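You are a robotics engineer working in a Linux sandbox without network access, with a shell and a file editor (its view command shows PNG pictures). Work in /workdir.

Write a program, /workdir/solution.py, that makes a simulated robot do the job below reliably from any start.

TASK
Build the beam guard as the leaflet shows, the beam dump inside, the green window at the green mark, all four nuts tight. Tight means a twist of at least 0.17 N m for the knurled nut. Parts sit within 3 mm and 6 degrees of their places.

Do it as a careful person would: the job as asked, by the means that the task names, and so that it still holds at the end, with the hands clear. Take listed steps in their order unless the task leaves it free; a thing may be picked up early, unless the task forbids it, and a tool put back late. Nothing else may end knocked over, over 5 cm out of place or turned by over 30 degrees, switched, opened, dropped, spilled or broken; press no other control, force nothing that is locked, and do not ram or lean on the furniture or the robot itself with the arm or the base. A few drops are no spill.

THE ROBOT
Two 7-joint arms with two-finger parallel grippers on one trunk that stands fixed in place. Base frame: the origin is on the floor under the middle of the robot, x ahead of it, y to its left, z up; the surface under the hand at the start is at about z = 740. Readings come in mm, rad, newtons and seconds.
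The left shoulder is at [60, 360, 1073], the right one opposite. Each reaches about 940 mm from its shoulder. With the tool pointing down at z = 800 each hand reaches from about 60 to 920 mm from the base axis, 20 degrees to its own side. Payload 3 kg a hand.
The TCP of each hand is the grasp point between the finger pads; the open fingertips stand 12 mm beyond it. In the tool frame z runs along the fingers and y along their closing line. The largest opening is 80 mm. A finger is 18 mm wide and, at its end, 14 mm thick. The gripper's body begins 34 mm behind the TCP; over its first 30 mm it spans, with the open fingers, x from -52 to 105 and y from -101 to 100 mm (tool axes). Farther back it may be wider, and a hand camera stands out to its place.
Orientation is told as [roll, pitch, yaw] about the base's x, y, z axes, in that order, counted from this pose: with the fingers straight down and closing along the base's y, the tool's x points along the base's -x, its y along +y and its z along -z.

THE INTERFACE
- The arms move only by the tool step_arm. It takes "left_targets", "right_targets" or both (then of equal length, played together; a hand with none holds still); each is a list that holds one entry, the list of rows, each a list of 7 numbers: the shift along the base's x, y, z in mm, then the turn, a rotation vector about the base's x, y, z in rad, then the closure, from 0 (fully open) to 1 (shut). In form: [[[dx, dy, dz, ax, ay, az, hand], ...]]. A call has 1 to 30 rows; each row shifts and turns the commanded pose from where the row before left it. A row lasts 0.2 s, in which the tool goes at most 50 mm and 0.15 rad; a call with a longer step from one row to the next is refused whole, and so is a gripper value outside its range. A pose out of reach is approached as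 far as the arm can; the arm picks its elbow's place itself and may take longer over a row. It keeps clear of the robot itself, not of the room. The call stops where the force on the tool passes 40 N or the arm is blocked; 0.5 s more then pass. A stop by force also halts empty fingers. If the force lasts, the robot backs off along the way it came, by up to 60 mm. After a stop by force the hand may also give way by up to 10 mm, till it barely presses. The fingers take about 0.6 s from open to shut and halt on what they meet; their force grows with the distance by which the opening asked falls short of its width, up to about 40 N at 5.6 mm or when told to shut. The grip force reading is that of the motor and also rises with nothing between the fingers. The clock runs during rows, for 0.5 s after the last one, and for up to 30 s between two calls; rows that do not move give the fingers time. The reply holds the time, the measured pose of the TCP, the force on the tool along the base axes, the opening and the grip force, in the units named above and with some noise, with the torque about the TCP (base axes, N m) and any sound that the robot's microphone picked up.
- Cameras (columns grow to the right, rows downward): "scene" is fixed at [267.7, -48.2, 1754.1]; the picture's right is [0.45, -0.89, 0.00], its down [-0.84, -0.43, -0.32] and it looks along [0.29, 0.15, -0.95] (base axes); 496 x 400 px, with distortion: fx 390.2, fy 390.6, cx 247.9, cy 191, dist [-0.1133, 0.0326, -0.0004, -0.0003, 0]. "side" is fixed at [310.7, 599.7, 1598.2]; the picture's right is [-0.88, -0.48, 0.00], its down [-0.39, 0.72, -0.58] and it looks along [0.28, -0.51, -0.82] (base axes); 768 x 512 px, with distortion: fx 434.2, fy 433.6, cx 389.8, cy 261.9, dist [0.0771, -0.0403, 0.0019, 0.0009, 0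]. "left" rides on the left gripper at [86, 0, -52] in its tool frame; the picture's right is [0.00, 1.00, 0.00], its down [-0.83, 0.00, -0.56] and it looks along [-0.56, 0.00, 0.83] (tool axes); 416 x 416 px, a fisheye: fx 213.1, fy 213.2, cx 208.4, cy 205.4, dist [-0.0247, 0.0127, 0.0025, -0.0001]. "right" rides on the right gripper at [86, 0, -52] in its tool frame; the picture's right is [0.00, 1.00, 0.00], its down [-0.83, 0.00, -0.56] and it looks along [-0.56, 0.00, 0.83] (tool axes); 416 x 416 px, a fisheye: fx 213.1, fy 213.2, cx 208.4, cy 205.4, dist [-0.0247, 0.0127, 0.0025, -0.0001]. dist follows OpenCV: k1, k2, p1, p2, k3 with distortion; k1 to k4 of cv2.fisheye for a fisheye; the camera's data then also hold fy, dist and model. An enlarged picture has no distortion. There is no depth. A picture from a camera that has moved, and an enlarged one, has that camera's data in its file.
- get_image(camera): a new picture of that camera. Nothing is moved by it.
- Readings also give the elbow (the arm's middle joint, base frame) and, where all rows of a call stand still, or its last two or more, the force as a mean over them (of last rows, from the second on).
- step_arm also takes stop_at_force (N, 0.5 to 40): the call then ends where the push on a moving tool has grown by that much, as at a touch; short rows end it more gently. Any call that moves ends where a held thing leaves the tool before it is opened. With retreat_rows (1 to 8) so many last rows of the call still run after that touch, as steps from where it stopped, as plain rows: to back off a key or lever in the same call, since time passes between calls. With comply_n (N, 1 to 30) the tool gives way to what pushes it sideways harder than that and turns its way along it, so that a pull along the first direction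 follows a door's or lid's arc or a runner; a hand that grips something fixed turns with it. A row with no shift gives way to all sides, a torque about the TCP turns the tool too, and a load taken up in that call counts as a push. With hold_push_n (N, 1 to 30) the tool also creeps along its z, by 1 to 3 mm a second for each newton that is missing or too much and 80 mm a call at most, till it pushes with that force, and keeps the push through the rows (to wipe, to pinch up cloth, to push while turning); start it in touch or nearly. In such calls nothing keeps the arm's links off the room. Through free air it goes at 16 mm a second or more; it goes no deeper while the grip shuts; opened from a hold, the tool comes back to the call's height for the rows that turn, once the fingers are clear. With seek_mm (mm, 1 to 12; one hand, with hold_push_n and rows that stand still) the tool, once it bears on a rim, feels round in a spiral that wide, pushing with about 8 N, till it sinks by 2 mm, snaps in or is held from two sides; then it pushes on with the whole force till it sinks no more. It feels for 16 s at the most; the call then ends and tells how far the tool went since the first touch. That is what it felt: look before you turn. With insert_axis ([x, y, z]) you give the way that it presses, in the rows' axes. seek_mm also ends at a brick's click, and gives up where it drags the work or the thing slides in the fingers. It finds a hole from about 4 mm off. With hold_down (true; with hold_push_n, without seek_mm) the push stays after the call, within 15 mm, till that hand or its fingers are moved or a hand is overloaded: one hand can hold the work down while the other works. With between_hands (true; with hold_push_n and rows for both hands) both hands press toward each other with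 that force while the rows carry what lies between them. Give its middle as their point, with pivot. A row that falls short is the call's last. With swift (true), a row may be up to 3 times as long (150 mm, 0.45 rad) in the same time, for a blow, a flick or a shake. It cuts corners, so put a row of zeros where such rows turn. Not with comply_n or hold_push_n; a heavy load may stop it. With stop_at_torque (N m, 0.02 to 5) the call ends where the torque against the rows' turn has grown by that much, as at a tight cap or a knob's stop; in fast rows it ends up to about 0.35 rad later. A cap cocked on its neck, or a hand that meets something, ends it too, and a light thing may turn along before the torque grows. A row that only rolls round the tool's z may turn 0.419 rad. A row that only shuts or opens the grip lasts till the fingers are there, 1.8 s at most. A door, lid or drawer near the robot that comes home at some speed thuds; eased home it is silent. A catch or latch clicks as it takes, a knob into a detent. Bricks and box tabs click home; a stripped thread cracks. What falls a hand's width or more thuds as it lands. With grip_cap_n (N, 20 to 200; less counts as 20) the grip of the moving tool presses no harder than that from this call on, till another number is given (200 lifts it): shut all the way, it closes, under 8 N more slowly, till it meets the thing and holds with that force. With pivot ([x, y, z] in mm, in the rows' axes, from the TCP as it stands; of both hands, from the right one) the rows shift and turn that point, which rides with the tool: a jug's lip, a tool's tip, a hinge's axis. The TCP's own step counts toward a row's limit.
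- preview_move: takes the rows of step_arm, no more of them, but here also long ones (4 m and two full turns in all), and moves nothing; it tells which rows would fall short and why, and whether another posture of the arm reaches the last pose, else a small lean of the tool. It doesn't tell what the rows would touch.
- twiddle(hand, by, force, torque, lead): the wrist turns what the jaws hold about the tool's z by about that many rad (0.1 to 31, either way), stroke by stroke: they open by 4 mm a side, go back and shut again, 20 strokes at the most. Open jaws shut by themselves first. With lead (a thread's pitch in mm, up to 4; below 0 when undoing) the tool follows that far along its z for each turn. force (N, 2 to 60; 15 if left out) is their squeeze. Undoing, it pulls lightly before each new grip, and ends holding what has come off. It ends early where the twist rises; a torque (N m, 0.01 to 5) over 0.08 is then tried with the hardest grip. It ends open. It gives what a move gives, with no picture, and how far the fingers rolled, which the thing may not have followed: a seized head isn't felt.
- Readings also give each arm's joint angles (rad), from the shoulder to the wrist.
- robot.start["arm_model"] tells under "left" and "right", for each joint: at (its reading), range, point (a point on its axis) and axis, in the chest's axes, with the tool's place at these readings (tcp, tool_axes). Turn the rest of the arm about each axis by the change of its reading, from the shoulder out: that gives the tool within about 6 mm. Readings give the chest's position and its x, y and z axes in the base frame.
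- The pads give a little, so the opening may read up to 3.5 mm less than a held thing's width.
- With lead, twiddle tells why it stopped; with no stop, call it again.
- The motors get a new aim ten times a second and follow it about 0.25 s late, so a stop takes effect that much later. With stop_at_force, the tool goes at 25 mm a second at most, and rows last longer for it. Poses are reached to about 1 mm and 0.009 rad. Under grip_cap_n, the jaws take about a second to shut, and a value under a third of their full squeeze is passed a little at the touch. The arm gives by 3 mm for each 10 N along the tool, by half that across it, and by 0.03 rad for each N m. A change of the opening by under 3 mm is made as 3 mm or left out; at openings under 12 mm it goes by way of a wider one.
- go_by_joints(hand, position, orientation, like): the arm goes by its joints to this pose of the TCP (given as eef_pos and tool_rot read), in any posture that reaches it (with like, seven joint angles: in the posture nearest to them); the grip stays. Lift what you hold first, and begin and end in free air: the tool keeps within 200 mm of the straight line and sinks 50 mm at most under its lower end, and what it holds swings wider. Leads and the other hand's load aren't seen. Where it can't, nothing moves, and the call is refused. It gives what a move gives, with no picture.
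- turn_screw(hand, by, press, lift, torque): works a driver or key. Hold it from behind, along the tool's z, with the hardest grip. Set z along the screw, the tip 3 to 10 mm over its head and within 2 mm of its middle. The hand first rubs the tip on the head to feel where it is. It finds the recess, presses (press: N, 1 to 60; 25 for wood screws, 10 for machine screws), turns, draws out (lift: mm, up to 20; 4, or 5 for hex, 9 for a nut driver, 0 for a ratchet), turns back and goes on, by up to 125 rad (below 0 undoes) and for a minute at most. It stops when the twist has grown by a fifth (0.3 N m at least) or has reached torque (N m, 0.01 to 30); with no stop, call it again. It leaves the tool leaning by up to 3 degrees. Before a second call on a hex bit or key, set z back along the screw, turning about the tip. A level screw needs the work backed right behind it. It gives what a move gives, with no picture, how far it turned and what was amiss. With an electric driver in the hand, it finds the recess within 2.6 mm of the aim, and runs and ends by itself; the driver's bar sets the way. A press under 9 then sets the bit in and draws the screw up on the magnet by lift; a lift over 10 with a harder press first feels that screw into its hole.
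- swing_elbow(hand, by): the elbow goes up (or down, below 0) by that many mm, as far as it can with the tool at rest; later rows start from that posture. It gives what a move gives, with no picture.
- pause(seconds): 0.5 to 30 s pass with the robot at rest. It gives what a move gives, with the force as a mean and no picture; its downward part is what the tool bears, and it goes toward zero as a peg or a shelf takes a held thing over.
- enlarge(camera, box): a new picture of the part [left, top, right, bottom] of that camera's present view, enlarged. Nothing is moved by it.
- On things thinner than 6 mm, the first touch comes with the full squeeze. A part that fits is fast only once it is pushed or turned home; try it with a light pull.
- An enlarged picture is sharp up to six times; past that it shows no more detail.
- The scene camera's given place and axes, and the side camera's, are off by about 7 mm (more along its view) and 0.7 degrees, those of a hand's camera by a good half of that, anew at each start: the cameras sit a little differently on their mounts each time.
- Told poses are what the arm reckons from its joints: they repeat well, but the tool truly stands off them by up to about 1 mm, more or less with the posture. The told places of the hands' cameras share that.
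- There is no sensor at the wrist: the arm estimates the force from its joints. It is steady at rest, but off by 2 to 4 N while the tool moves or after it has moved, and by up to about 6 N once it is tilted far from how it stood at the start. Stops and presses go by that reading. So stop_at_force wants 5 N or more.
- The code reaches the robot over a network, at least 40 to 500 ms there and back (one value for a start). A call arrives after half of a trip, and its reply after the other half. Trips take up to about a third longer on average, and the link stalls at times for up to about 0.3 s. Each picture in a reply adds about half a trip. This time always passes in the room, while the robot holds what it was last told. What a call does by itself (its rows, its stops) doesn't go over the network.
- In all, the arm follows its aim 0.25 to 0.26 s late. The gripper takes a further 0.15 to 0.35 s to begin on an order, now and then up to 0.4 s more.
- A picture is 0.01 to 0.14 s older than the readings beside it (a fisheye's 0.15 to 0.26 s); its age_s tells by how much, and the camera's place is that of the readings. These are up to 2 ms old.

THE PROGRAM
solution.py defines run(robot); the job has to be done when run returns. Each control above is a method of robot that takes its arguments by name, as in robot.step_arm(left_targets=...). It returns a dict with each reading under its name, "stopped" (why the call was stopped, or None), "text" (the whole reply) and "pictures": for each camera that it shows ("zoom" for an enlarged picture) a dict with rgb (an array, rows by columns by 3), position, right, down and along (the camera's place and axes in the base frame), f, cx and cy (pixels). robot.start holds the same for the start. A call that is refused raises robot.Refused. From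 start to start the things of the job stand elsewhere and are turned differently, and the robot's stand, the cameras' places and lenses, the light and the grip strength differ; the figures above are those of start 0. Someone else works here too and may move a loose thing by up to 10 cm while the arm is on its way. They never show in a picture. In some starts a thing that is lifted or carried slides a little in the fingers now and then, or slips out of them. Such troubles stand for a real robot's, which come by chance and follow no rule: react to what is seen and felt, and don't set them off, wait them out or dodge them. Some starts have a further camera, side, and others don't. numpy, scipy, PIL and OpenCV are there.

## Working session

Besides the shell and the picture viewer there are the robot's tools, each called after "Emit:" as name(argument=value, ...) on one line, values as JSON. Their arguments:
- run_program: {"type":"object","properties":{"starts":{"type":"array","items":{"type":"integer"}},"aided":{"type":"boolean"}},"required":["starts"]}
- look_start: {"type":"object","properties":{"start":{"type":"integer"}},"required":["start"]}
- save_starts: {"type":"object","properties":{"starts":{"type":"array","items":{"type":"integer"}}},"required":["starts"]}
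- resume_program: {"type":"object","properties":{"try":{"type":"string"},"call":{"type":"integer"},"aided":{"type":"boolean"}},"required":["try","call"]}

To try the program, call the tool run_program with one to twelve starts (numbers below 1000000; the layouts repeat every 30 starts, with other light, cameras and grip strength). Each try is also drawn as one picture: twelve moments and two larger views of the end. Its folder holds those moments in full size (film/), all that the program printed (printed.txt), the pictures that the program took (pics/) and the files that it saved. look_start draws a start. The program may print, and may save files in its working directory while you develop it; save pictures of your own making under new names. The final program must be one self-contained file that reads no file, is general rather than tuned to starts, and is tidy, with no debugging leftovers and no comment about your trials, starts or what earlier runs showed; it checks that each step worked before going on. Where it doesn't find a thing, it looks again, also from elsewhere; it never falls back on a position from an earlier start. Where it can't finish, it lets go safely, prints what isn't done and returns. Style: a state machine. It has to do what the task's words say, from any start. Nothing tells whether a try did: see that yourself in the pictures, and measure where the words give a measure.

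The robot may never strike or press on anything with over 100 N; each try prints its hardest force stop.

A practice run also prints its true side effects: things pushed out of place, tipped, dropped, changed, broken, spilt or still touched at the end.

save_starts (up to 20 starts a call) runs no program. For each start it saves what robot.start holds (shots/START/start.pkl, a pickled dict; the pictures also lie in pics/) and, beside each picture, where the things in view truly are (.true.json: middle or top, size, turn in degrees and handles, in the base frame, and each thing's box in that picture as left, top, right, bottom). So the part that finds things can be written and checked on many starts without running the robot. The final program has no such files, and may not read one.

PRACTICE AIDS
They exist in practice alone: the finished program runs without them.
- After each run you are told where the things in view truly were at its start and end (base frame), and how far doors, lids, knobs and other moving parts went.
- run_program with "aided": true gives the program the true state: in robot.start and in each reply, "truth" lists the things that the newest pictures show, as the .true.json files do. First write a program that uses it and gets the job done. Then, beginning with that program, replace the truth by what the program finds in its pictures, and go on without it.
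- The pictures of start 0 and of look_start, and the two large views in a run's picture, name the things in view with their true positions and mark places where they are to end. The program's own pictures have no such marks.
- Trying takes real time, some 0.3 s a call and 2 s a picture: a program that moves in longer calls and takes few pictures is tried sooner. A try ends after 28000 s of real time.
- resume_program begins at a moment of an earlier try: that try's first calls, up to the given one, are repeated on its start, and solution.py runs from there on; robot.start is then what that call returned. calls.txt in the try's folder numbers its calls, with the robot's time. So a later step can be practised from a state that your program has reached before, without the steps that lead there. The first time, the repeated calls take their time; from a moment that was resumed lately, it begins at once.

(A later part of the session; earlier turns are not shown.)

Emit:
run_program(starts=[381,382,383,384,385,386,387,388,389,390,391,392])

```text
start 381: the program ran to its end; ended at 1583 s after 951 calls; force stops 0; side effects: none; picture: runs/048_start381/film.png
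truly, at the start (base frame, mm): guard base middle [522.0, -42.0, 809.0], turned -86.0 degrees; beam dump middle [605.0, 123.0, 758.0], turned 95.0 degrees; guard panel middle [621.0, -243.0, 798.0], turned -89.0 degrees; guard panel middle [495.0, -245.0, 798.0], turned -89.0 degrees; guard panel middle [579.0, -244.0, 798.0], turned -89.0 degrees; laser window middle [537.0, -244.0, 798.0], turned -89.0 degrees; slotted post middle [420.0, -232.0, 795.0], turned 60.0 degrees; slotted post middle [724.0, -267.0, 795.0], turned 117.0 degrees; slotted post middle [334.0, -303.0, 795.0], turned 102.0 degrees; slotted post middle [623.0, 238.0, 795.0], turned -117.0 degrees; guard roof middle [466.0, 170.0, 755.0], turned -84.0 degrees; knurled nut middle [305.0, 127.0, 747.0], turned 20.0 degrees; knurled nut middle [293.0, -47.0, 747.0], turned -38.0 degrees; knurled nut middle [374.0, -58.0, 755.0], turned -92.0 degrees; knurled nut middle [389.0, -165.0, 747.0], turned 118.0 degrees; end stop middle [517.0, -430.0, 767.0], turned 0.0 degrees
truly, at the end (base frame, mm): guard base middle [522.0, -42.0, 809.0], turned -86.0 degrees; beam dump middle [522.0, -42.0, 766.0], turned -21.0 degrees; guard panel middle [526.0, -103.0, 806.0], turned -176.0 degrees; guard panel middle [519.0, 20.0, 806.0], turned -176.0 degrees; guard panel middle [584.0, -38.0, 806.0], turned -86.0 degrees; laser window middle [459.0, -47.0, 806.0], turned -86.0 degrees; slotted post middle [580.0, 24.0, 804.0], turned 94.0 degrees; slotted post middle [588.0, -100.0, 804.0], turned 93.0 degrees; slotted post middle [464.0, -108.0, 804.0], turned -176.0 degrees; slotted post middle [456.0, 16.0, 804.0], turned -87.0 degrees; guard roof middle [523.0, -42.0, 874.0], turned -86.0 degrees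; knurled nut middle [456.0, 16.0, 871.0], turned 59.0 degrees; knurled nut middle [580.0, 24.0, 871.0], turned 85.0 degrees; knurled nut middle [588.0, -100.0, 871.0], turned -29.0 degrees; knurled nut middle [465.0, -108.0, 871.0], turned -75.0 degrees; spacer sleeve middle [340.0, -580.0, 761.0], turned -90.0 degrees
INSERT: the post has slipped out
The nut is not where it was seen.
The beam guard is built and its nuts are tight.

start 382: the program ran to its end; ended at 1611 s after 1038 calls; force stops 0; side effects: none; picture: runs/048_start382/film.png
truly, at the start (base frame, mm): guard base middle [516.0, 0.0, 809.0], turned -83.0 degrees; beam dump middle [516.0, 235.0, 758.0], turned 151.0 degrees; guard panel middle [592.0, -225.0, 798.0], turned -81.0 degrees; guard panel middle [468.0, -244.0, 798.0], turned -81.0 degrees; guard panel middle [551.0, -231.0, 798.0], turned -81.0 degrees; laser window middle [509.0, -238.0, 798.0], turned -81.0 degrees; slotted post middle [311.0, -109.0, 795.0], turned -36.0 degrees; slotted post middle [331.0, -303.0, 795.0], turned 31.0 degrees; slotted post middle [653.0, -71.0, 795.0], turned 138.0 degrees; slotted post middle [616.0, 338.0, 795.0], turned 139.0 degrees; guard roof middle [339.0, 223.0, 755.0], turned -11.0 degrees; knurled nut middle [301.0, 34.0, 747.0], turned 13.0 degrees; knurled nut middle [372.0, 45.0, 755.0], turned -85.0 degrees; knurled nut middle [376.0, 4.0, 755.0], turned -85.0 degrees; knurled nut middle [386.0, -128.0, 747.0], turned -107.0 degrees; panel rack middle [530.0, -234.0, 753.0], turned -81.0 degrees
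truly, at the end (base frame, mm): guard base middle [515.0, 0.0, 809.0], turned -83.0 degrees; beam dump middle [516.0, 0.0, 766.0], turned 135.0 degrees; guard panel middle [508.0, 61.0, 806.0], turned -174.0 degrees; guard panel middle [577.0, 7.0, 806.0], turned 97.0 degrees; guard panel middle [523.0, -61.0, 806.0], turned -173.0 degrees; laser window middle [454.0, -7.0, 806.0], turned -84.0 degrees; slotted post middle [570.0, 68.0, 804.0], turned 97.0 degrees; slotted post middle [447.0, 54.0, 804.0], turned -82.0 degrees; slotted post middle [584.0, -54.0, 804.0], turned 6.0 degrees; slotted post middle [461.0, -69.0, 804.0], turned 97.0 degrees; guard roof middle [516.0, 0.0, 874.0], turned -83.0 degrees; knurled nut middle [446.0, 54.0, 871.0], turned -128.0 degrees; knurled nut middle [569.0, 68.0, 871.0], turned 35.0 degrees; knurled nut middle [584.0, -55.0, 871.0], turned -42.0 degrees; knurled nut middle [461.0, -69.0, 871.0], turned -67.0 degrees; clamp bar middle [386.0, -650.0, 761.0], turned -90.0 degrees
INSERT: the beam dump has slipped out
The roof is not where it was seen.
The beam guard is built and its nuts are tight.

start 383: the program ran to its end; ended at 1410 s after 937 calls; force stops 0; side effects: none; picture: runs/048_start383/film.png
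truly, at the start (base frame, mm): guard base middle [550.0, -6.0, 809.0], turned -86.0 degrees; beam dump middle [659.0, 149.0, 758.0], turned 80.0 degrees; guard panel middle [640.0, -242.0, 798.0], turned -83.0 degrees; guard panel middle [515.0, -256.0, 798.0], turned -83.0 degrees; guard panel middle [598.0, -246.0, 798.0], turned -83.0 degrees; laser window middle [556.0, -251.0, 798.0], turned -83.0 degrees; slotted post middle [677.0, 93.0, 795.0], turned 96.0 degrees; slotted post middle [691.0, -57.0, 795.0], turned 139.0 degrees; slotted post middle [456.0, -344.0, 795.0], turned 70.0 degrees; slotted post middle [639.0, 244.0, 795.0], turned -129.0 degrees; guard roof middle [477.0, 227.0, 755.0], turned 20.0 degrees; knurled nut middle [343.0, 17.0, 747.0], turned 86.0 degrees; knurled nut middle [412.0, -9.0, 755.0], turned -90.0 degrees; knurled nut middle [353.0, -138.0, 747.0], turned 72.0 degrees; knurled nut middle [342.0, -84.0, 747.0], turned -31.0 degrees; panel rack middle [577.0, -249.0, 753.0], turned -83.0 degrees
truly, at the end (base frame, mm): guard base middle [550.0, -5.0, 809.0], turned -87.0 degrees; beam dump middle [550.0, -5.0, 766.0], turned 114.0 degrees; guard panel middle [546.0, 57.0, 806.0], turned -177.0 degrees; guard panel middle [552.0, -67.0, 806.0], turned -177.0 degrees; guard panel middle [611.0, -1.0, 806.0], turned -87.0 degrees; laser window middle [487.0, -8.0, 806.0], turned -87.0 degrees; slotted post middle [608.0, 59.0, 804.0], turned -87.0 degrees; slotted post middle [615.0, -64.0, 804.0], turned 94.0 degrees; slotted post middle [491.0, -70.0, 804.0], turned 4.0 degrees; slotted post middle [485.0, 53.0, 804.0], turned -88.0 degrees; guard roof middle [550.0, -5.0, 874.0], turned 3.0 degrees; knurled nut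 middle [491.0, -70.0, 871.0], turned 117.0 degrees; knurled nut middle [615.0, -64.0, 871.0], turned -39.0 degrees; knurled nut middle [485.0, 53.0, 871.0], turned -91.0 degrees; knurled nut middle [609.0, 60.0, 871.0], turned 121.0 degrees; spacer sleeve middle [390.0, -580.0, 761.0], turned -90.0 degrees
The beam guard is built and its nuts are tight.

start 384: the program ran to its end; ended at 1165 s after 608 calls; force stops 0; side effects: none; picture: runs/048_start384/film.png
truly, at the start (base frame, mm): guard base middle [492.0, -112.0, 809.0], turned -89.0 degrees; beam dump middle [623.0, 94.0, 758.0], turned -10.0 degrees; guard panel middle [585.0, -299.0, 798.0], turned -94.0 degrees; guard panel middle [460.0, -290.0, 798.0], turned -94.0 degrees; guard panel middle [544.0, -296.0, 798.0], turned -94.0 degrees; laser window middle [502.0, -293.0, 798.0], turned -94.0 degrees; slotted post middle [370.0, -385.0, 795.0], turned 123.0 degrees; slotted post middle [288.0, 0.0, 795.0], turned 108.0 degrees; slotted post middle [314.0, -380.0, 795.0], turned -106.0 degrees; slotted post middle [557.0, 67.0, 795.0], turned -122.0 degrees; guard roof middle [400.0, 153.0, 755.0], turned -129.0 degrees; knurled nut middle [362.0, -17.0, 755.0], turned -90.0 degrees; knurled nut middle [362.0, -59.0, 755.0], turned -90.0 degrees; knurled nut middle [309.0, -119.0, 747.0], turned 157.0 degrees; knurled nut middle [398.0, -283.0, 747.0], turned 110.0 degrees; end stop middle [517.0, -480.0, 767.0], turned 0.0 degrees
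truly, at the end (base frame, mm): guard base middle [492.0, -112.0, 809.0], turned -89.0 degrees; beam dump middle [623.0, 94.0, 758.0], turned -10.0 degrees; guard panel middle [585.0, -299.0, 798.0], turned -94.0 degrees; guard panel middle [460.0, -290.0, 798.0], turned -94.0 degrees; guard panel middle [544.0, -296.0, 798.0], turned -94.0 degrees; laser window middle [502.0, -293.0, 798.0], turned -94.0 degrees; slotted post middle [370.0, -385.0, 795.0], turned 123.0 degrees; slotted post middle [288.0, 0.0, 795.0], turned 108.0 degrees; slotted post middle [314.0, -380.0, 795.0], turned -106.0 degrees; slotted post middle [557.0, 67.0, 795.0], turned -122.0 degrees; guard roof middle [400.0, 153.0, 755.0], turned -129.0 degrees; knurled nut middle [491.0, 260.0, 747.0], turned -120.0 degrees; knurled nut middle [551.0, 211.0, 747.0], turned 75.0 degrees; knurled nut middle [309.0, -119.0, 747.0], turned 157.0 degrees; knurled nut middle [398.0, -283.0, 747.0], turned 110.0 degrees; vee block middle [463.0, -569.0, 762.0], turned 0.0 degrees
The beam dump is not where it was seen.
The beam dump is not where it was seen.
The beam dump is not where it was seen.
PLAN: no beam dump is to be had
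PLAN: no beam dump is to be had
The beam dump is not where it was seen.
PLAN: no beam dump is to be had
PLAN: no beam dump is to be had
PLAN: no beam dump is to be had
PLAN: no beam dump is to be had
Not done: beam dump not fitted, post not fitted, post not fitted, post not fitted, post not fitted, blue panel not fitted, blue panel not fitted, blue panel not fitted, green window not fitted, roof not fitted, nut not fitted, nut not fitted, nut not fitted, nut not fitted

start 385: the program ran to its end; ended at 1710 s after 1069 calls; force stops 0; side effects: none; picture: runs/048_start385/film.png
truly, at the start (base frame, mm): guard base middle [560.0, -35.0, 809.0], turned -100.0 degrees; beam dump middle [718.0, 54.0, 758.0], turned 33.0 degrees; guard panel middle [691.0, -240.0, 798.0], turned -88.0 degrees; guard panel middle [565.0, -244.0, 798.0], turned -88.0 degrees; guard panel middle [649.0, -241.0, 798.0], turned -88.0 degrees; laser window middle [607.0, -242.0, 798.0], turned -88.0 degrees; slotted post middle [695.0, -57.0, 795.0], turned 169.0 degrees; slotted post middle [498.0, -319.0, 795.0], turned 14.0 degrees; slotted post middle [421.0, -314.0, 795.0], turned -140.0 degrees; slotted post middle [466.0, 181.0, 795.0], turned -151.0 degrees; guard roof middle [604.0, 218.0, 755.0], turned 78.0 degrees; knurled nut middle [391.0, 142.0, 747.0], turned -133.0 degrees; knurled nut middle [365.0, 85.0, 747.0], turned 161.0 degrees; knurled nut middle [333.0, -6.0, 747.0], turned 152.0 degrees; knurled nut middle [444.0, -220.0, 747.0], turned 59.0 degrees; end stop middle [567.0, -430.0, 767.0], turned 0.0 degrees
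truly, at the end (base frame, mm): guard base middle [558.0, -35.0, 809.0], turned -100.0 degrees; beam dump middle [559.0, -36.0, 766.0], turned -52.0 degrees; guard panel middle [569.0, 27.0, 806.0], turned 170.0 degrees; guard panel middle [547.0, -95.0, 806.0], turned 170.0 degrees; guard panel middle [619.0, -45.0, 806.0], turned -101.0 degrees; laser window middle [498.0, -24.0, 806.0], turned -101.0 degrees; slotted post middle [486.0, -85.0, 804.0], turned 171.0 degrees; slotted post middle [608.0, -107.0, 804.0], turned -10.0 degrees; slotted post middle [630.0, 15.0, 804.0], turned 169.0 degrees; slotted post middle [509.0, 37.0, 804.0], turned -100.0 degrees; guard roof middle [558.0, -36.0, 874.0], turned 80.0 degrees; knurled nut middle [508.0, 37.0, 871.0], turned -136.0 degrees; knurled nut middle [486.0, -85.0, 871.0], turned 37.0 degrees; knurled nut middle [630.0, 15.0, 871.0], turned 96.0 degrees; knurled nut middle [608.0, -107.0, 871.0], turned 72.0 degrees; spacer sleeve middle [390.0, -580.0, 761.0], turned -90.0 degrees
The beam dump is not where it was seen.
The nut stops 8 mm over its place.
The nut stops 8 mm over its place.
The nut stops 7 mm over its place.
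The beam guard is built and its nuts are tight.

start 386: the program ran to its end; ended at 1687 s after 1041 calls; force stops 0; side effects: none; picture: runs/048_start386/film.png
truly, at the start (base frame, mm): guard base middle [570.0, -76.0, 809.0], turned -1.0 degrees; beam dump middle [648.0, 140.0, 758.0], turned -55.0 degrees; guard panel middle [636.0, -284.0, 798.0], turned -103.0 degrees; guard panel middle [514.0, -255.0, 798.0], turned -103.0 degrees; guard panel middle [596.0, -274.0, 798.0], turned -103.0 degrees; laser window middle [555.0, -264.0, 798.0], turned -103.0 degrees; slotted post middle [570.0, -394.0, 795.0], turned -74.0 degrees; slotted post middle [361.0, -288.0, 795.0], turned -170.0 degrees; slotted post middle [443.0, -290.0, 795.0], turned -52.0 degrees; slotted post middle [637.0, 211.0, 795.0], turned 1.0 degrees; guard roof middle [494.0, 162.0, 755.0], turned 138.0 degrees; knurled nut middle [346.0, 120.0, 747.0], turned 164.0 degrees; knurled nut middle [446.0, -69.0, 747.0], turned -22.0 degrees; knurled nut middle [344.0, -119.0, 747.0], turned 128.0 degrees; knurled nut middle [373.0, -200.0, 747.0], turned 109.0 degrees; end stop middle [567.0, -480.0, 767.0], turned 0.0 degrees
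truly, at the end (base frame, mm): guard base middle [570.0, -76.0, 809.0], turned -1.0 degrees; beam dump middle [571.0, -76.0, 766.0], turned -116.0 degrees; guard panel middle [573.0, -14.0, 806.0], turned 179.0 degrees; guard panel middle [508.0, -76.0, 806.0], turned -91.0 degrees; guard panel middle [633.0, -77.0, 806.0], turned -91.0 degrees; laser window middle [569.0, -138.0, 806.0], turned 179.0 degrees; slotted post middle [507.0, -137.0, 804.0], turned -90.0 degrees; slotted post middle [634.0, -15.0, 804.0], turned 180.0 degrees; slotted post middle [632.0, -139.0, 804.0], turned 0.0 degrees; slotted post middle [509.0, -13.0, 804.0], turned 89.0 degrees; guard roof middle [570.0, -76.0, 874.0], turned -91.0 degrees; knurled nut middle [633.0, -15.0, 871.0], turned -177.0 degrees; knurled nut middle [632.0, -139.0, 871.0], turned -48.0 degrees; knurled nut middle [508.0, -137.0, 871.0], turned 79.0 degrees; knurled nut middle [509.0, -13.0, 871.0], turned 46.0 degrees; spacer sleeve middle [390.0, -630.0, 761.0], turned -90.0 degrees
PICK: the blue panel has slipped out
The nut is not where it was seen.
The nut stops 7 mm over its place.
The nut stops 7 mm over its place.
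The beam guard is built and its nuts are tight.

start 387: the program ran to its end; ended at 2083 s after 1157 calls; force stops 0; side effects: none; picture: runs/048_start387/film.png
truly, at the start (base frame, mm): guard base middle [557.0, 20.0, 809.0], turned -90.0 degrees; beam dump middle [709.0, 58.0, 758.0], turned -59.0 degrees; guard panel middle [658.0, -230.0, 798.0], turned -100.0 degrees; guard panel middle [533.0, -209.0, 798.0], turned -100.0 degrees; guard panel middle [616.0, -223.0, 798.0], turned -100.0 degrees; laser window middle [575.0, -216.0, 798.0], turned -100.0 degrees; slotted post middle [441.0, -307.0, 795.0], turned -127.0 degrees; slotted post middle [345.0, -91.0, 795.0], turned 58.0 degrees; slotted post middle [393.0, -170.0, 795.0], turned 11.0 degrees; slotted post middle [692.0, 184.0, 795.0], turned 145.0 degrees; guard roof middle [521.0, 264.0, 755.0], turned -9.0 degrees; knurled nut middle [364.0, 185.0, 747.0], turned -65.0 degrees; knurled nut middle [450.0, 137.0, 747.0], turned -2.0 degrees; knurled nut middle [353.0, 47.0, 747.0], turned 39.0 degrees; knurled nut middle [441.0, -109.0, 747.0], turned 65.0 degrees; panel rack middle [595.0, -220.0, 753.0], turned -100.0 degrees
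truly, at the end (base frame, mm): guard base middle [556.0, 20.0, 809.0], turned -90.0 degrees; beam dump middle [556.0, 20.0, 766.0], turned -165.0 degrees; guard panel middle [557.0, 83.0, 806.0], turned 180.0 degrees; guard panel middle [557.0, -42.0, 806.0], turned -180.0 degrees; guard panel middle [618.0, 21.0, 806.0], turned -90.0 degrees; laser window middle [494.0, 20.0, 806.0], turned -90.0 degrees; slotted post middle [618.0, -41.0, 804.0], turned -179.0 degrees; slotted post middle [494.0, 83.0, 804.0], turned 0.0 degrees; slotted post middle [494.0, -42.0, 804.0], turned 0.0 degrees; slotted post middle [618.0, 83.0, 804.0], turned -180.0 degrees; guard roof middle [556.0, 21.0, 874.0], turned 0.0 degrees; knurled nut middle [494.0, -41.0, 871.0], turned -170.0 degrees; knurled nut middle [618.0, 82.0, 871.0], turned 147.0 degrees; knurled nut middle [618.0, -42.0, 871.0], turned 78.0 degrees; knurled nut middle [494.0, 83.0, 871.0], turned 52.0 degrees; spacer sleeve middle [390.0, -570.0, 761.0], turned -90.0 degrees
PICK: the post has slipped out
The roof is not where it was seen.
The nut stops 14 mm over its place.
The nut stops 14 mm over its place.
The nut is not where it was seen.
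PLAN: no nut is to be had
The nut is not where it was seen.
The beam guard is built and its nuts are tight.

start 388: the program ran to its end; ended at 1780 s after 1149 calls; force stops 1, the hardest at 40 N; side effects: none; picture: runs/048_start388/film.png
truly, at the start (base frame, mm): guard base middle [549.0, -42.0, 809.0], turned 86.0 degrees; beam dump middle [543.0, 95.0, 758.0], turned -89.0 degrees; guard panel middle [650.0, -233.0, 798.0], turned -84.0 degrees; guard panel middle [525.0, -246.0, 798.0], turned -84.0 degrees; guard panel middle [609.0, -237.0, 798.0], turned -84.0 degrees; laser window middle [567.0, -241.0, 798.0], turned -84.0 degrees; slotted post middle [415.0, -271.0, 795.0], turned 76.0 degrees; slotted post middle [356.0, -283.0, 795.0], turned -98.0 degrees; slotted post middle [399.0, -362.0, 795.0], turned 48.0 degrees; slotted post middle [621.0, 265.0, 795.0], turned 141.0 degrees; guard roof middle [494.0, 219.0, 755.0], turned -178.0 degrees; knurled nut middle [286.0, 131.0, 747.0], turned 169.0 degrees; knurled nut middle [309.0, -34.0, 747.0], turned 58.0 degrees; knurled nut middle [408.0, -69.0, 755.0], turned -88.0 degrees; knurled nut middle [342.0, -140.0, 747.0], turned 65.0 degrees; guard leaflet middle [761.0, 87.0, 873.0], turned -90.0 degrees
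truly, at the end (base frame, mm): guard base middle [547.0, -44.0, 809.0], turned 85.0 degrees; beam dump middle [548.0, -44.0, 766.0], turned -78.0 degrees; guard panel middle [555.0, 17.0, 806.0], turned -5.0 degrees; guard panel middle [487.0, -39.0, 806.0], turned -95.0 degrees; guard panel middle [542.0, -106.0, 806.0], turned -5.0 degrees; laser window middle [609.0, -49.0, 806.0], turned -95.0 degrees; slotted post middle [604.0, -111.0, 804.0], turned 86.0 degrees; slotted post middle [480.0, -100.0, 804.0], turned -96.0 degrees; slotted post middle [615.0, 12.0, 804.0], turned -6.0 degrees; slotted post middle [492.0, 23.0, 804.0], turned -5.0 degrees; guard roof middle [548.0, -44.0, 874.0], turned 85.0 degrees; knurled nut middle [604.0, -111.0, 871.0], turned -55.0 degrees; knurled nut middle [480.0, -100.0, 871.0], turned -75.0 degrees; knurled nut middle [615.0, 12.0, 871.0], turned 112.0 degrees; knurled nut middle [491.0, 23.0, 871.0], turned 129.0 degrees; spacer sleeve middle [340.0, -580.0, 761.0], turned -90.0 degrees
The post stops 130 mm over its place.
The post stops 130 mm over its place.
The post stops 130 mm over its place.
The post stops 130 mm over its place.
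The post stops 129 mm over its place.
The post stops 131 mm over its place.
The post stops 130 mm over its place.
The post stops 130 mm over its place.
The post stops 42 mm over its place.
INSERT: the left arm was held up (stopped in row 2 (left hand): the force on the tool passed its limit at 40 N (the readings are from after the stop); the commanded pose is now the measured one)
The nut stops 9 mm over its place.
The beam guard is built and its nuts are tight.

start 389: the program ran to its end; ended at 1592 s after 955 calls; force stops 0; side effects: none; picture: runs/048_start389/film.png
truly, at the start (base frame, mm): guard base middle [611.0, -95.0, 809.0], turned -99.0 degrees; beam dump middle [667.0, 69.0, 758.0], turned 105.0 degrees; guard panel middle [703.0, -315.0, 798.0], turned -94.0 degrees; guard panel middle [577.0, -306.0, 798.0], turned -94.0 degrees; guard panel middle [661.0, -312.0, 798.0], turned -94.0 degrees; laser window middle [619.0, -309.0, 798.0], turned -94.0 degrees; slotted post middle [444.0, -289.0, 795.0], turned -172.0 degrees; slotted post middle [618.0, -419.0, 795.0], turned -30.0 degrees; slotted post middle [449.0, -370.0, 795.0], turned -142.0 degrees; slotted post middle [701.0, 130.0, 795.0], turned 56.0 degrees; guard roof middle [524.0, 126.0, 755.0], turned -1.0 degrees; knurled nut middle [394.0, 74.0, 747.0], turned -168.0 degrees; knurled nut middle [458.0, -83.0, 755.0], turned -113.0 degrees; knurled nut middle [391.0, -79.0, 747.0], turned 175.0 degrees; knurled nut middle [473.0, -238.0, 747.0], turned 136.0 degrees; spacer sleeve middle [440.0, -670.0, 761.0], turned -90.0 degrees
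truly, at the end (base frame, mm): guard base middle [611.0, -96.0, 809.0], turned -99.0 degrees; beam dump middle [612.0, -95.0, 766.0], turned -39.0 degrees; guard panel middle [621.0, -34.0, 806.0], turned -9.0 degrees; guard panel middle [602.0, -158.0, 806.0], turned 171.0 degrees; guard panel middle [673.0, -104.0, 806.0], turned -99.0 degrees; laser window middle [551.0, -86.0, 806.0], turned -99.0 degrees; slotted post middle [682.0, -44.0, 804.0], turned -99.0 degrees; slotted post middle [540.0, -147.0, 804.0], turned 80.0 degrees; slotted post middle [663.0, -166.0, 804.0], turned -9.0 degrees; slotted post middle [560.0, -25.0, 804.0], turned -8.0 degrees; guard roof middle [611.0, -95.0, 874.0], turned -9.0 degrees; knurled nut middle [663.0, -166.0, 871.0], turned 66.0 degrees; knurled nut middle [682.0, -44.0, 871.0], turned 12.0 degrees; knurled nut middle [559.0, -25.0, 871.0], turned 116.0 degrees; knurled nut middle [540.0, -147.0, 871.0], turned 131.0 degrees; spacer sleeve middle [440.0, -630.0, 761.0], turned -90.0 degrees
The beam guard is built and its nuts are tight.

start 390: the program ran to its end; ended at 1834 s after 971 calls; force stops 0; side effects: none; picture: runs/048_start390/film.png
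truly, at the start (base frame, mm): guard base middle [590.0, 39.0, 809.0], turned -87.0 degrees; beam dump middle [663.0, 267.0, 758.0], turned -107.0 degrees; guard panel middle [660.0, -135.0, 798.0], turned -90.0 degrees; guard panel middle [534.0, -135.0, 798.0], turned -90.0 degrees; guard panel middle [618.0, -135.0, 798.0], turned -90.0 degrees; laser window middle [576.0, -135.0, 798.0], turned -90.0 degrees; slotted post middle [633.0, -252.0, 795.0], turned -58.0 degrees; slotted post middle [390.0, -141.0, 795.0], turned -40.0 degrees; slotted post middle [455.0, -65.0, 795.0], turned 148.0 degrees; slotted post middle [751.0, 254.0, 795.0], turned -40.0 degrees; guard roof middle [416.0, 331.0, 755.0], turned 18.0 degrees; knurled nut middle [337.0, 162.0, 747.0], turned -78.0 degrees; knurled nut middle [445.0, 121.0, 755.0], turned -97.0 degrees; knurled nut middle [363.0, 37.0, 747.0], turned 69.0 degrees; knurled nut middle [368.0, -51.0, 747.0], turned 153.0 degrees; end stop middle [567.0, -330.0, 767.0], turned 0.0 degrees
truly, at the end (base frame, mm): guard base middle [589.0, 40.0, 809.0], turned -87.0 degrees; beam dump middle [590.0, 40.0, 766.0], turned -178.0 degrees; guard panel middle [586.0, 102.0, 806.0], turned -177.0 degrees; guard panel middle [591.0, -23.0, 806.0], turned -177.0 degrees; guard panel middle [651.0, 44.0, 806.0], turned -87.0 degrees; laser window middle [528.0, 36.0, 806.0], turned -87.0 degrees; slotted post middle [531.0, -26.0, 804.0], turned -177.0 degrees; slotted post middle [524.0, 98.0, 804.0], turned 94.0 degrees; slotted post middle [655.0, -19.0, 804.0], turned 95.0 degrees; slotted post middle [648.0, 105.0, 804.0], turned 3.0 degrees; guard roof middle [589.0, 40.0, 874.0], turned 4.0 degrees; knurled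 nut middle [524.0, 98.0, 871.0], turned 147.0 degrees; knurled nut middle [655.0, -19.0, 871.0], turned -44.0 degrees; knurled nut middle [531.0, -26.0, 871.0], turned -36.0 degrees; knurled nut middle [648.0, 105.0, 871.0], turned 95.0 degrees; clamp bar middle [436.0, -600.0, 761.0], turned -90.0 degrees
The nut stops 7 mm over its place.
The nut stops 7 mm over its place.
The nut stops 7 mm over its place.
The nut stops 7 mm over its place.
The beam guard is built and its nuts are tight.

start 391: the program ran to its end; ended at 1992 s after 1114 calls; force stops 0; side effects: none; picture: runs/048_start391/film.png
truly, at the start (base frame, mm): guard base middle [506.0, -127.0, 809.0], turned -91.0 degrees; beam dump middle [631.0, 82.0, 758.0], turned 163.0 degrees; guard panel middle [632.0, -300.0, 798.0], turned -89.0 degrees; guard panel middle [506.0, -303.0, 798.0], turned -89.0 degrees; guard panel middle [590.0, -301.0, 798.0], turned -89.0 degrees; laser window middle [548.0, -302.0, 798.0], turned -89.0 degrees; slotted post middle [414.0, -382.0, 795.0], turned -10.0 degrees; slotted post middle [477.0, -458.0, 795.0], turned 121.0 degrees; slotted post middle [441.0, -285.0, 795.0], turned 16.0 degrees; slotted post middle [659.0, 4.0, 795.0], turned -173.0 degrees; guard roof middle [427.0, 93.0, 755.0], turned -52.0 degrees; knurled nut middle [381.0, -61.0, 747.0], turned -158.0 degrees; knurled nut middle [316.0, -58.0, 747.0], turned 151.0 degrees; knurled nut middle [289.0, -169.0, 747.0], turned 169.0 degrees; knurled nut middle [361.0, -312.0, 755.0], turned -9.0 degrees; end stop middle [517.0, -530.0, 767.0], turned 0.0 degrees
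truly, at the end (base frame, mm): guard base middle [505.0, -126.0, 809.0], turned -91.0 degrees; beam dump middle [505.0, -127.0, 766.0], turned 102.0 degrees; guard panel middle [505.0, -188.0, 806.0], turned 179.0 degrees; guard panel middle [506.0, -65.0, 806.0], turned 179.0 degrees; guard panel middle [567.0, -127.0, 806.0], turned -91.0 degrees; laser window middle [443.0, -125.0, 806.0], turned -91.0 degrees; slotted post middle [566.0, -189.0, 804.0], turned -92.0 degrees; slotted post middle [568.0, -65.0, 804.0], turned 180.0 degrees; slotted post middle [442.0, -187.0, 804.0], turned -91.0 degrees; slotted post middle [444.0, -63.0, 804.0], turned 179.0 degrees; guard roof middle [505.0, -126.0, 874.0], turned -1.0 degrees; knurled nut middle [359.0, -119.0, 747.0], turned -159.0 degrees; knurled nut middle [444.0, -63.0, 871.0], turned -50.0 degrees; knurled nut middle [568.0, -65.0, 871.0], turned 125.0 degrees; knurled nut middle [442.0, -187.0, 871.0], turned -95.0 degrees; vee block middle [463.0, -577.0, 762.0], turned 0.0 degrees
The nut is not where it was seen.
PICK: the fingers met something beside the nut
PICK: the fingers met something beside the nut
PICK: the fingers met something beside the nut
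PICK: the fingers met something beside the nut
PICK: the fingers met something beside the nut
PICK: the fingers met something beside the nut
PICK: the fingers met something beside the nut
PICK: the fingers met something beside the nut
PICK: the fingers met something beside the nut
Not done: nut not fitted

start 392: the program ran to its end; ended at 2496 s after 1318 calls; force stops 0; side effects: none; picture: runs/048_start392/film.png
truly, at the start (base frame, mm): guard base middle [546.0, 66.0, 809.0], turned -86.0 degrees; beam dump middle [596.0, 377.0, 758.0], turned 13.0 degrees; guard panel middle [617.0, -179.0, 798.0], turned -93.0 degrees; guard panel middle [491.0, -172.0, 798.0], turned -93.0 degrees; guard panel middle [575.0, -176.0, 798.0], turned -93.0 degrees; laser window middle [533.0, -174.0, 798.0], turned -93.0 degrees; slotted post middle [340.0, 47.0, 795.0], turned -19.0 degrees; slotted post middle [430.0, -171.0, 795.0], turned -29.0 degrees; slotted post middle [380.0, -51.0, 795.0], turned -4.0 degrees; slotted post middle [664.0, 276.0, 795.0], turned -102.0 degrees; guard roof middle [446.0, 297.0, 755.0], turned 91.0 degrees; knurled nut middle [426.0, 160.0, 751.0], turned -168.0 degrees; knurled nut middle [412.0, 91.0, 755.0], turned -90.0 degrees; knurled nut middle [412.0, 49.0, 755.0], turned -90.0 degrees; knurled nut middle [412.0, 7.0, 755.0], turned -90.0 degrees; guard leaflet middle [820.0, -10.0, 873.0], turned -82.0 degrees
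truly, at the end (base frame, mm): guard base middle [545.0, 67.0, 809.0], turned -86.0 degrees; beam dump middle [546.0, 67.0, 766.0], turned -10.0 degrees; guard panel middle [607.0, 71.0, 806.0], turned -86.0 degrees; guard panel middle [550.0, 4.0, 806.0], turned -176.0 degrees; guard panel middle [542.0, 129.0, 806.0], turned -176.0 degrees; laser window middle [484.0, 64.0, 806.0], turned -86.0 degrees; slotted post middle [488.0, 0.0, 804.0], turned 4.0 degrees; slotted post middle [612.0, 9.0, 804.0], turned 4.0 degrees; slotted post middle [603.0, 133.0, 804.0], turned 4.0 degrees; slotted post middle [479.0, 124.0, 804.0], turned 4.0 degrees; guard roof middle [546.0, 66.0, 874.0], turned 94.0 degrees; knurled nut middle [488.0, 1.0, 871.0], turned 9.0 degrees; knurled nut middle [479.0, 124.0, 871.0], turned -158.0 degrees; knurled nut middle [603.0, 133.0, 871.0], turned -90.0 degrees; knurled nut middle [612.0, 9.0, 871.0], turned 45.0 degrees; clamp bar middle [436.0, -600.0, 761.0], turned -90.0 degrees
SET_DOWN: the nut has slipped out
SET_DOWN: the nut has slipped out
INSERT: the beam dump has slipped out
INSERT: the post has slipped out
PICK: the blue panel has slipped out
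The nut is not where it was seen.
The beam guard is built and its nuts are tight.
```

View /workdir/runs/048_start384/film.png

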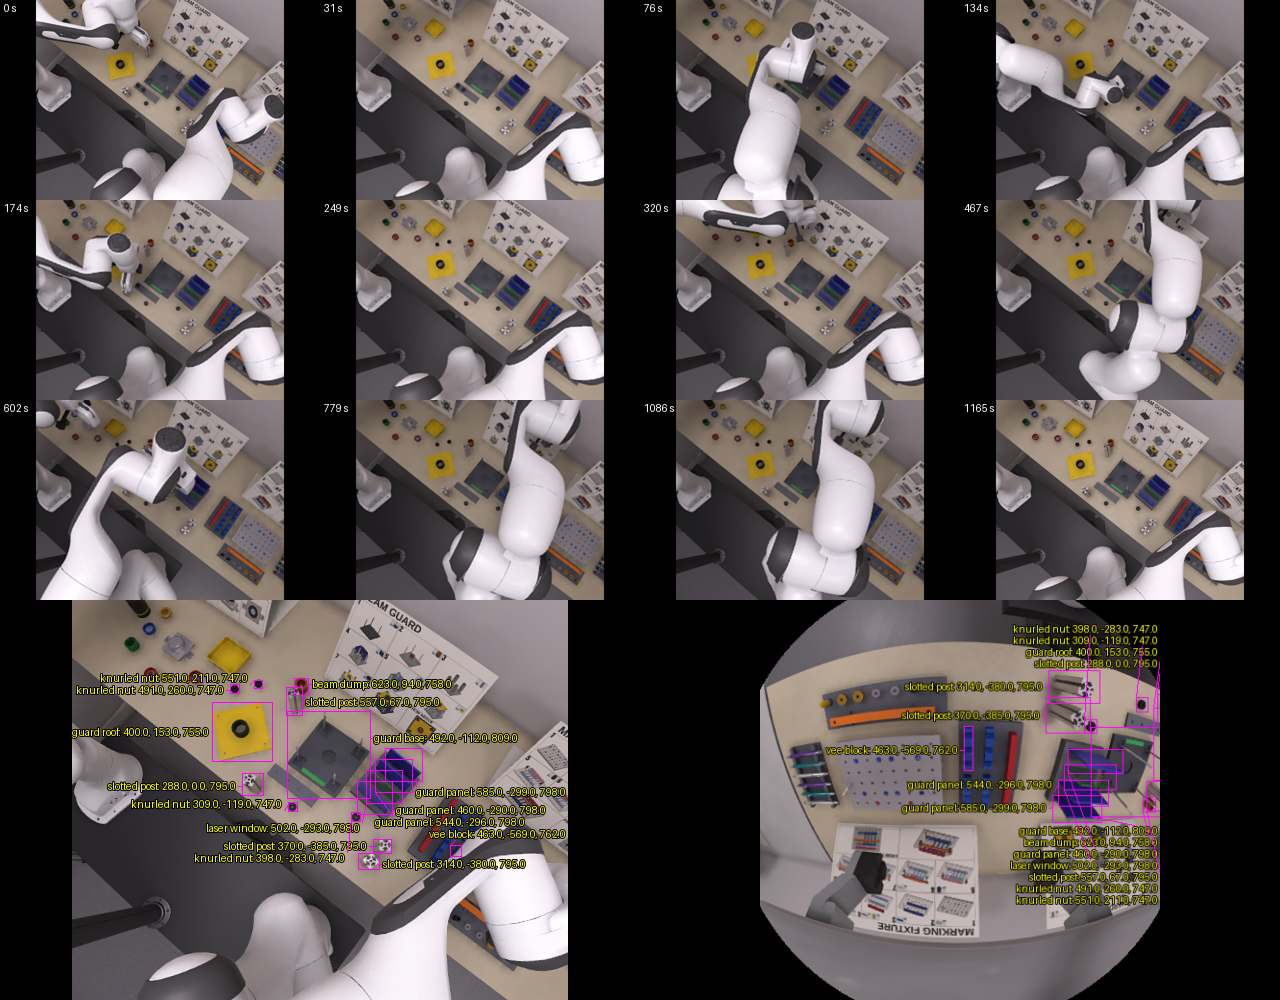

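```bash
cd /workdir; cat dev/st.py; cat src/z_dev.py; ls runs/048_start384 runs/048_start384/pics | head -30; ls runs/048_start384/pics | wc -l; head -5 runs/048_start384/calls.txt; cat dev/fv.py; cat dev/nt.sh
```

```text
from rp import *
def job_at(run,n,state='plan'):
    s=[s for s in states(run) if s['n']==n and s['state']==state][-1]
    j=Job(Replay(run,n)); b=j.bench; B=s['bench']; b.base=B['base']; b.fitted={SEATS[i]:p for i,p in B['fitted']}
    b.loose=[Thing(KINDS[k],p) for k,p in B['loose']]; b.leaflets=[Thing(LEAFLET,p) for p in B['leaflets']]; b.room=np.full((200,300),99.)
    for a,m in zip(j.arms,s['mounts']): a.mount=m; a.calibrated=True; a.read([e[3] for e in LOG(run)[:n] if 'left_eef_pos' in e[3]][-1]); a.aim=a.pose
    return j
def surveys(run):
    """stitched views of each survey: list of (call, views)"""
    L=LOG(run); out=[]
    for s in states(run):
        if s['state']=='survey':
            ns=[i for i in range(s['n']+1,min(s['n']+45,len(L)+1)) if L[i-1][1]=='enlarge' and L[i-1][0]=='survey'][:16]
            if len(ns)<16: continue
            M=dict(zip(('left','right'),states(run)[-1]['mounts']))
            out.append((s['n'],[stitch([view(run,n) for n in ns[i:i+4]],M[L[ns[i]-1][2]['camera']]) for i in range(0,16,4)]))
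    return out
def crop(v,c,r,size=300,im=None):
    u=v.project(np.array([c],float))[0]; k=r*v.f/norm(v.eye-c); im=rgb(v) if im is None else im
    M=np.array([[size/2/k,0,size/2-u[0]*size/2/k],[0,size/2/k,size/2-u[1]*size/2/k]]); return cv2.warpAffine(im,M,(size,size),flags=cv2.INTER_CUBIC)
def looks(run,kinds=('survey','search')):
    """(state record, four stitched views) of each survey and search"""
    L=LOG(run); out=[]; ST=states(run)
    for s,nx in zip(ST,ST[1:]):
        if s['state'] in kinds:
            ns=[i for i in range(s['n']+1,nx['n']+1) if L[i-1][1]=='enlarge'][:16]
            M=dict(zip(('left','right'),ST[-1]['mounts']))
            if len(ns)==16: out.append((s,nx,lambda ns=ns,M=M:[stitch([view(run,n) for n in ns[i:i+4]],M[L[ns[i]-1][2]['camera']]) for i in range(0,16,4)]))
    return out
def bench_of(s):
    b=Bench(); B=s['bench']; b.base=B['base']; b.fitted={SEATS[i]:p for i,p in B['fitted']}
    b.loose=[Thing(KINDS[k],p) for k,p in B['loose']]; b.leaflets=[Thing(LEAFLET,p) for p in B['leaflets']]; b.room=np.full((200,300),99.) if B['room'] is None else B['room'].astype(float)
    return b
def raw(run,n):
    """the view with its uncompressed picture"""
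    import os
    v=view(run,n); c=[]
    for k in range(max(n-30,0),n+90):
        f=f'/workdir/runs/{run}/pics/{k:03d}_zoom.png'
        if os.path.exists(f) and (im:=cv2.imread(f)).shape==v.log.shape:
            l=np.log(im[...,::-1].astype(np.float32)+12); c.append((np.abs(l-v.log).mean(),k,l))
    d,k,v.log=min(c,key=lambda x:x[0]); assert d<.08,(d,k); return v


# ======== development only
import pickle, time, traceback, sys
np.set_printoptions(suppress=True,precision=2,linewidth=200)
def S(p): return np.r_[p[:3,3],np.degrees(Rotation.from_matrix(p[:3,:3]).as_euler('xyz'))]
class Rec:
    def __init__(s,robot):
        s.robot=robot; s.start=robot.start; s.Refused=robot.Refused; s.log=[]; s.tag=None; s.n=0; s.t=0; s.q7=9
    def __getattr__(s,name):
        def call(**k):
            d=inject(s,k) if name=='step_arm' else getattr(s.robot,name)(**k); s.n+=1; s.t=d.get('time_s',s.t)
            e={a:b for a,b in d.items() if a!='pictures'}
            e['pictures']={c:{**p,'rgb':cv2.imencode('.jpg',p['rgb'],[1,95])[1]} for c,p in d.get('pictures',{}).items()}
            s.log.append((s.tag,name,k,e))
            if d.get('stopped') and 'asked' not in d['stopped']: note('STOP',d['stopped'][:150])
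            for l in d['text'].split('\n'):
                if l.lower().startswith(('sound','heard','micro')) or 'thud' in l or 'crack' in l: note('SOUND',l[:100])
            return d
        return call
MODE=0
MODES={1:{'post':.6,'beam dump':.8},2:{'nut':.6,'roof':.7},3:{'blue panel':.5,'green window':.6},4:{'post':.35,'beam dump':.5,'nut':.35,'roof':.4}}
ODDS=MODES.get(MODE,{}); RNG=None; JOB=None; CARRY=[None,None]
def inject(s,k):
    side='left' if 'left_targets' in k else 'right'; arm=JOB.arms[side=='right']
    if not arm.load or not ODDS or ('left_targets' in k and 'right_targets' in k): return s.robot.step_arm(**k)
    if CARRY[0] is not arm.load:
        CARRY[:]=arm.load,(int(RNG.integers(6,24)) if RNG.random()<ODDS.get(arm.load.kind.name,0)*(.3 if JOB.errand.thing.tipped or JOB.errand.thing.shifted else 1) else 10**6)
    rows=k[side+'_targets'][0]
    if len(rows)<CARRY[1] or 'stop_at_force' in k:
        CARRY[1]-=len(rows)*('stop_at_force' not in k); return s.robot.step_arm(**k)
    c=1-(arm.load.kind.width+5)/80; n=max(CARRY[1],1); CARRY[1]=10**6
    s.robot.step_arm(**{side+'_targets':[rows[:n]+[r[:6]+[c] for r in rows[n:n+1]]+[[0]*6+[c]]*5]})
    d=s.robot.step_arm(**{side+'_targets':[[[0]*6+[1]]]}); note('INJECT',arm.load.kind.name,d[side+'_eef_pos']); return d
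REC=None; LINES=[]; FITS=[]
def note(*a): LINES.append(f'{REC.n} {REC.t:.0f} '+' '.join(map(str,a)))
_print=print
def print(*a): note('PRINT',*a); _print(*a)
def _wrap(cls,name,after):
    f=getattr(cls,name)
    def g(self,*a,**k):
        r=f(self,*a,**k); after(self,r,*a,**k); return r
    setattr(cls,name,g)
def _state(name):
    f=getattr(Job,name)
    def g(self):
        REC.tag=name; e=self.errand
        if name!='plan': note('==',name.upper(),*((e.thing.kind.name,e.arm.side,S(e.origin),'->',S(e.target),f'strain {e.strain:.1f}') if name in('pick','drag') else ()))
        pickle.dump(dict(n=REC.n,state=name,bench=dict(base=self.bench.base,fitted=[(SEATS.index(s),p) for s,p in self.bench.fitted.items()],loose=[(t.kind.name,t.pose) for t in self.bench.loose],leaflets=[t.pose for t in self.bench.leaflets],room=self.bench.room.astype(np.uint8) if name=='plan' and self.bench.room is not None else None),leads=[(t.kind.name,t.pose) for t in self.leads],mounts=[a.mount for a in self.arms]),open('states.pkl','ab'))
        return f(self)
    setattr(Job,name,g)
for _n in State:
    if hasattr(Job,_n.name.lower()): _state(_n.name.lower())
def _win(s,v,*a): v.n=REC.n; REC.log[-1][3]['mount']=s.mount; REC.log[-1][3]['hand']=v.hand
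_wrap(Arm,'window',_win)
_wrap(Arm,'feel',lambda s,r,*a,**k:note(f'   feel {r:.1f}',np.array(REC.log[-1][3][s.side+'_ft_force'])))
def _mv(s,r,*a,**k):
    if 'stop_at_torque' in k or (k.get('turn')==.41 and s.closure==1): e=REC.log[-1][3]; note('   stroke',r,f'roll {s.roll(s.pose):.2f} q7 {e[s.side+"_joint angles"][6]} z {s.pose[2,3]:.1f} gap {s.gap} grip {e[s.side+"_grasp_force"]}',np.array(e[s.side+'_ft_force']))
_wrap(Arm,'move',_mv)
_wrap(Job,'calibrate',lambda s,r,arm:note('   mount',arm.side,S(inv(MOUNT)@arm.mount),S(s.bench.base)))
_wrap(Bench,'find_parts',lambda s,r,v:note('   parts',*[f'{t.kind.name[-4:]}{S(t.pose)[[0,1,2,4]].round().astype(int)}' for t in s.loose],'leaf',*[S(t.pose)[[0,1,5]].round() for t in s.leaflets]))
_wrap(Bench,'strays',lambda s,r,v,k,*a:note('   strays',k.name,*[f'{t.middle.round()}{S(t.pose)[3:].round()}' for t in r[:3]]))
_hunt=hunt
def hunt(*a):
    t=time.process_time(); r=_hunt(*a); note('   hunt',*[f'{s:.2f}' for p,s in r],f'{time.process_time()-t:.0f}s'); return r
_fit=fit; _best={}
def fit(views,shape,guess,spread,reaches,solids=()):
    r=_fit(views,shape,guess,spread,reaches,solids)
    if r[1]>=_best.get(shape,(0,0,0,-1))[3]: _best[shape]=([getattr(v,'n',None) for v in views],guess,r[0],r[1],list(solids)+views[-1].screen)
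    return r
def _sight(name):
    f=getattr(Job,name)
    def g(self,arm,*a,**kw):
        _best.clear()
        try: return f(self,arm,*a,**kw)
        finally:
            for k in (BASE,DUMP,POST,PANEL,WINDOW,ROOF,NUT):
                if k.shape in _best and (k is not BASE or name=='sight_base'):
                    ns,gs,p,s,sol=_best[k.shape]; FITS.append((name,k.name,ns,p,s,[(x.pose,x.half,x.radius) for x in sol]))
                    note('  ',name[6:],k.name[-4:],f'{s:.2f}',*((S(arm.load.pose) if arm.load else 0,) if name=='sight_load' else (S(inv(self.bench.base)@p),) if name=='sight_seat' else (S(p)[[0,1,2,4,5]],'d',S(inv(gs)@p)[[0,1,2,5]])))
    setattr(Job,name,g)
for _n in ('sight_base','sight_load','sight_loose','sight_seat'): _sight(_n)
def run(robot):
    global REC,JOB,RNG
    REC=Rec(robot); note('odds',ODDS); RNG=np.random.default_rng(int(robot.start['pictures']['scene']['rgb'].sum()))
    try: JOB=Job(REC); JOB.run()
    except Exception: note(traceback.format_exc()); _print(traceback.format_exc()[-600:])
    finally:
        pickle.dump(REC.log,open('log.pkl','wb')); pickle.dump(FITS,open('fits.pkl','wb')); open('notes.txt','w').write('\n'.join(LINES)+'\n')
runs/048_start384:
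calls.txt
film
film.png
pics
printed.txt
solution.py

runs/048_start384/pics:
000_left.json
000_left.png
000_right.json
000_right.png
000_scene.json
000_scene.png
000_side.json
000_side.png
002_zoom.json
002_zoom.png
003_zoom.json
003_zoom.png
004_zoom.json
004_zoom.png
005_zoom.json
005_zoom.png
008_zoom.json
008_zoom.png
009_zoom.json
009_zoom.png
010_zoom.json
738
1 2.2 s step_arm
2 2.4 s enlarge
3 2.8 s enlarge
4 3.2 s enlarge
5 3.5 s enlarge
from sv import *
KINDS={k.name:k for k in (BASE,DUMP,POST,PANEL,WINDOW,ROOF,NUT)}
_L={}
def LOG(run):
    if run not in _L: _L[run]=load('/workdir/runs/'+run)
    return _L[run]
def view(run,n,mount=None):
    e=LOG(run)[n-1][3]; p=e['pictures']['zoom']
    v=View(np.log(cv2.imdecode(p['rgb'],1).astype(np.float32)+12),p['f'],(p['cx'],p['cy']),e['hand'],e['mount'] if mount is None else mount); v.n=n; return v
def fits(run): return [(a,KINDS[k],ns,p,s,[Solid(*x) for x in sol]) for a,k,ns,p,s,sol in pickle.load(open(f'/workdir/runs/{run}/fits.pkl','rb'))]
def states(run):
    f=open(f'/workdir/runs/{run}/states.pkl','rb'); out=[]
    while True:
        try: out.append(pickle.load(f))
        except EOFError: return out
if __name__=='__main__':
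    out=[]
    for arg in sys.argv[1:]:
        run,ns=arg.split(':'); F=fits(run)
        for n in map(int,ns.split(',')):
            v=view(run,n); f=[f for f in F if n in f[2]]
            out.append((f'{run[9:]}:{n} '+(f'{f[-1][0][6:]} {f[-1][4]:.2f}' if f else ''),draw(v,f[-1][1].shape,f[-1][3],solids=f[-1][5]) if f else rgb(v)))
    show(out,cols=min(4,len(out)),scale=.9)
# notes of a run between two calls, condensed
awk -v a=$2 -v b=${3:-99999} '$1>=a && $1<=b' /workdir/runs/$1/notes.txt | grep -v "${4:-base base\|seat \|feel\|SOUND\|load \|== INSERT\|== CHECK\|== RECOVER\|STOP\|stroke\|== SET_DOWN\|== TIGHTEN}" | sed 's/  */ /g; s/\[ /[/g; s/ d \[.*//; s/\([0-9]\)\.[0-9]*\([] ]\)/\1\2/4g' | cut -c1-${W:-150}
```

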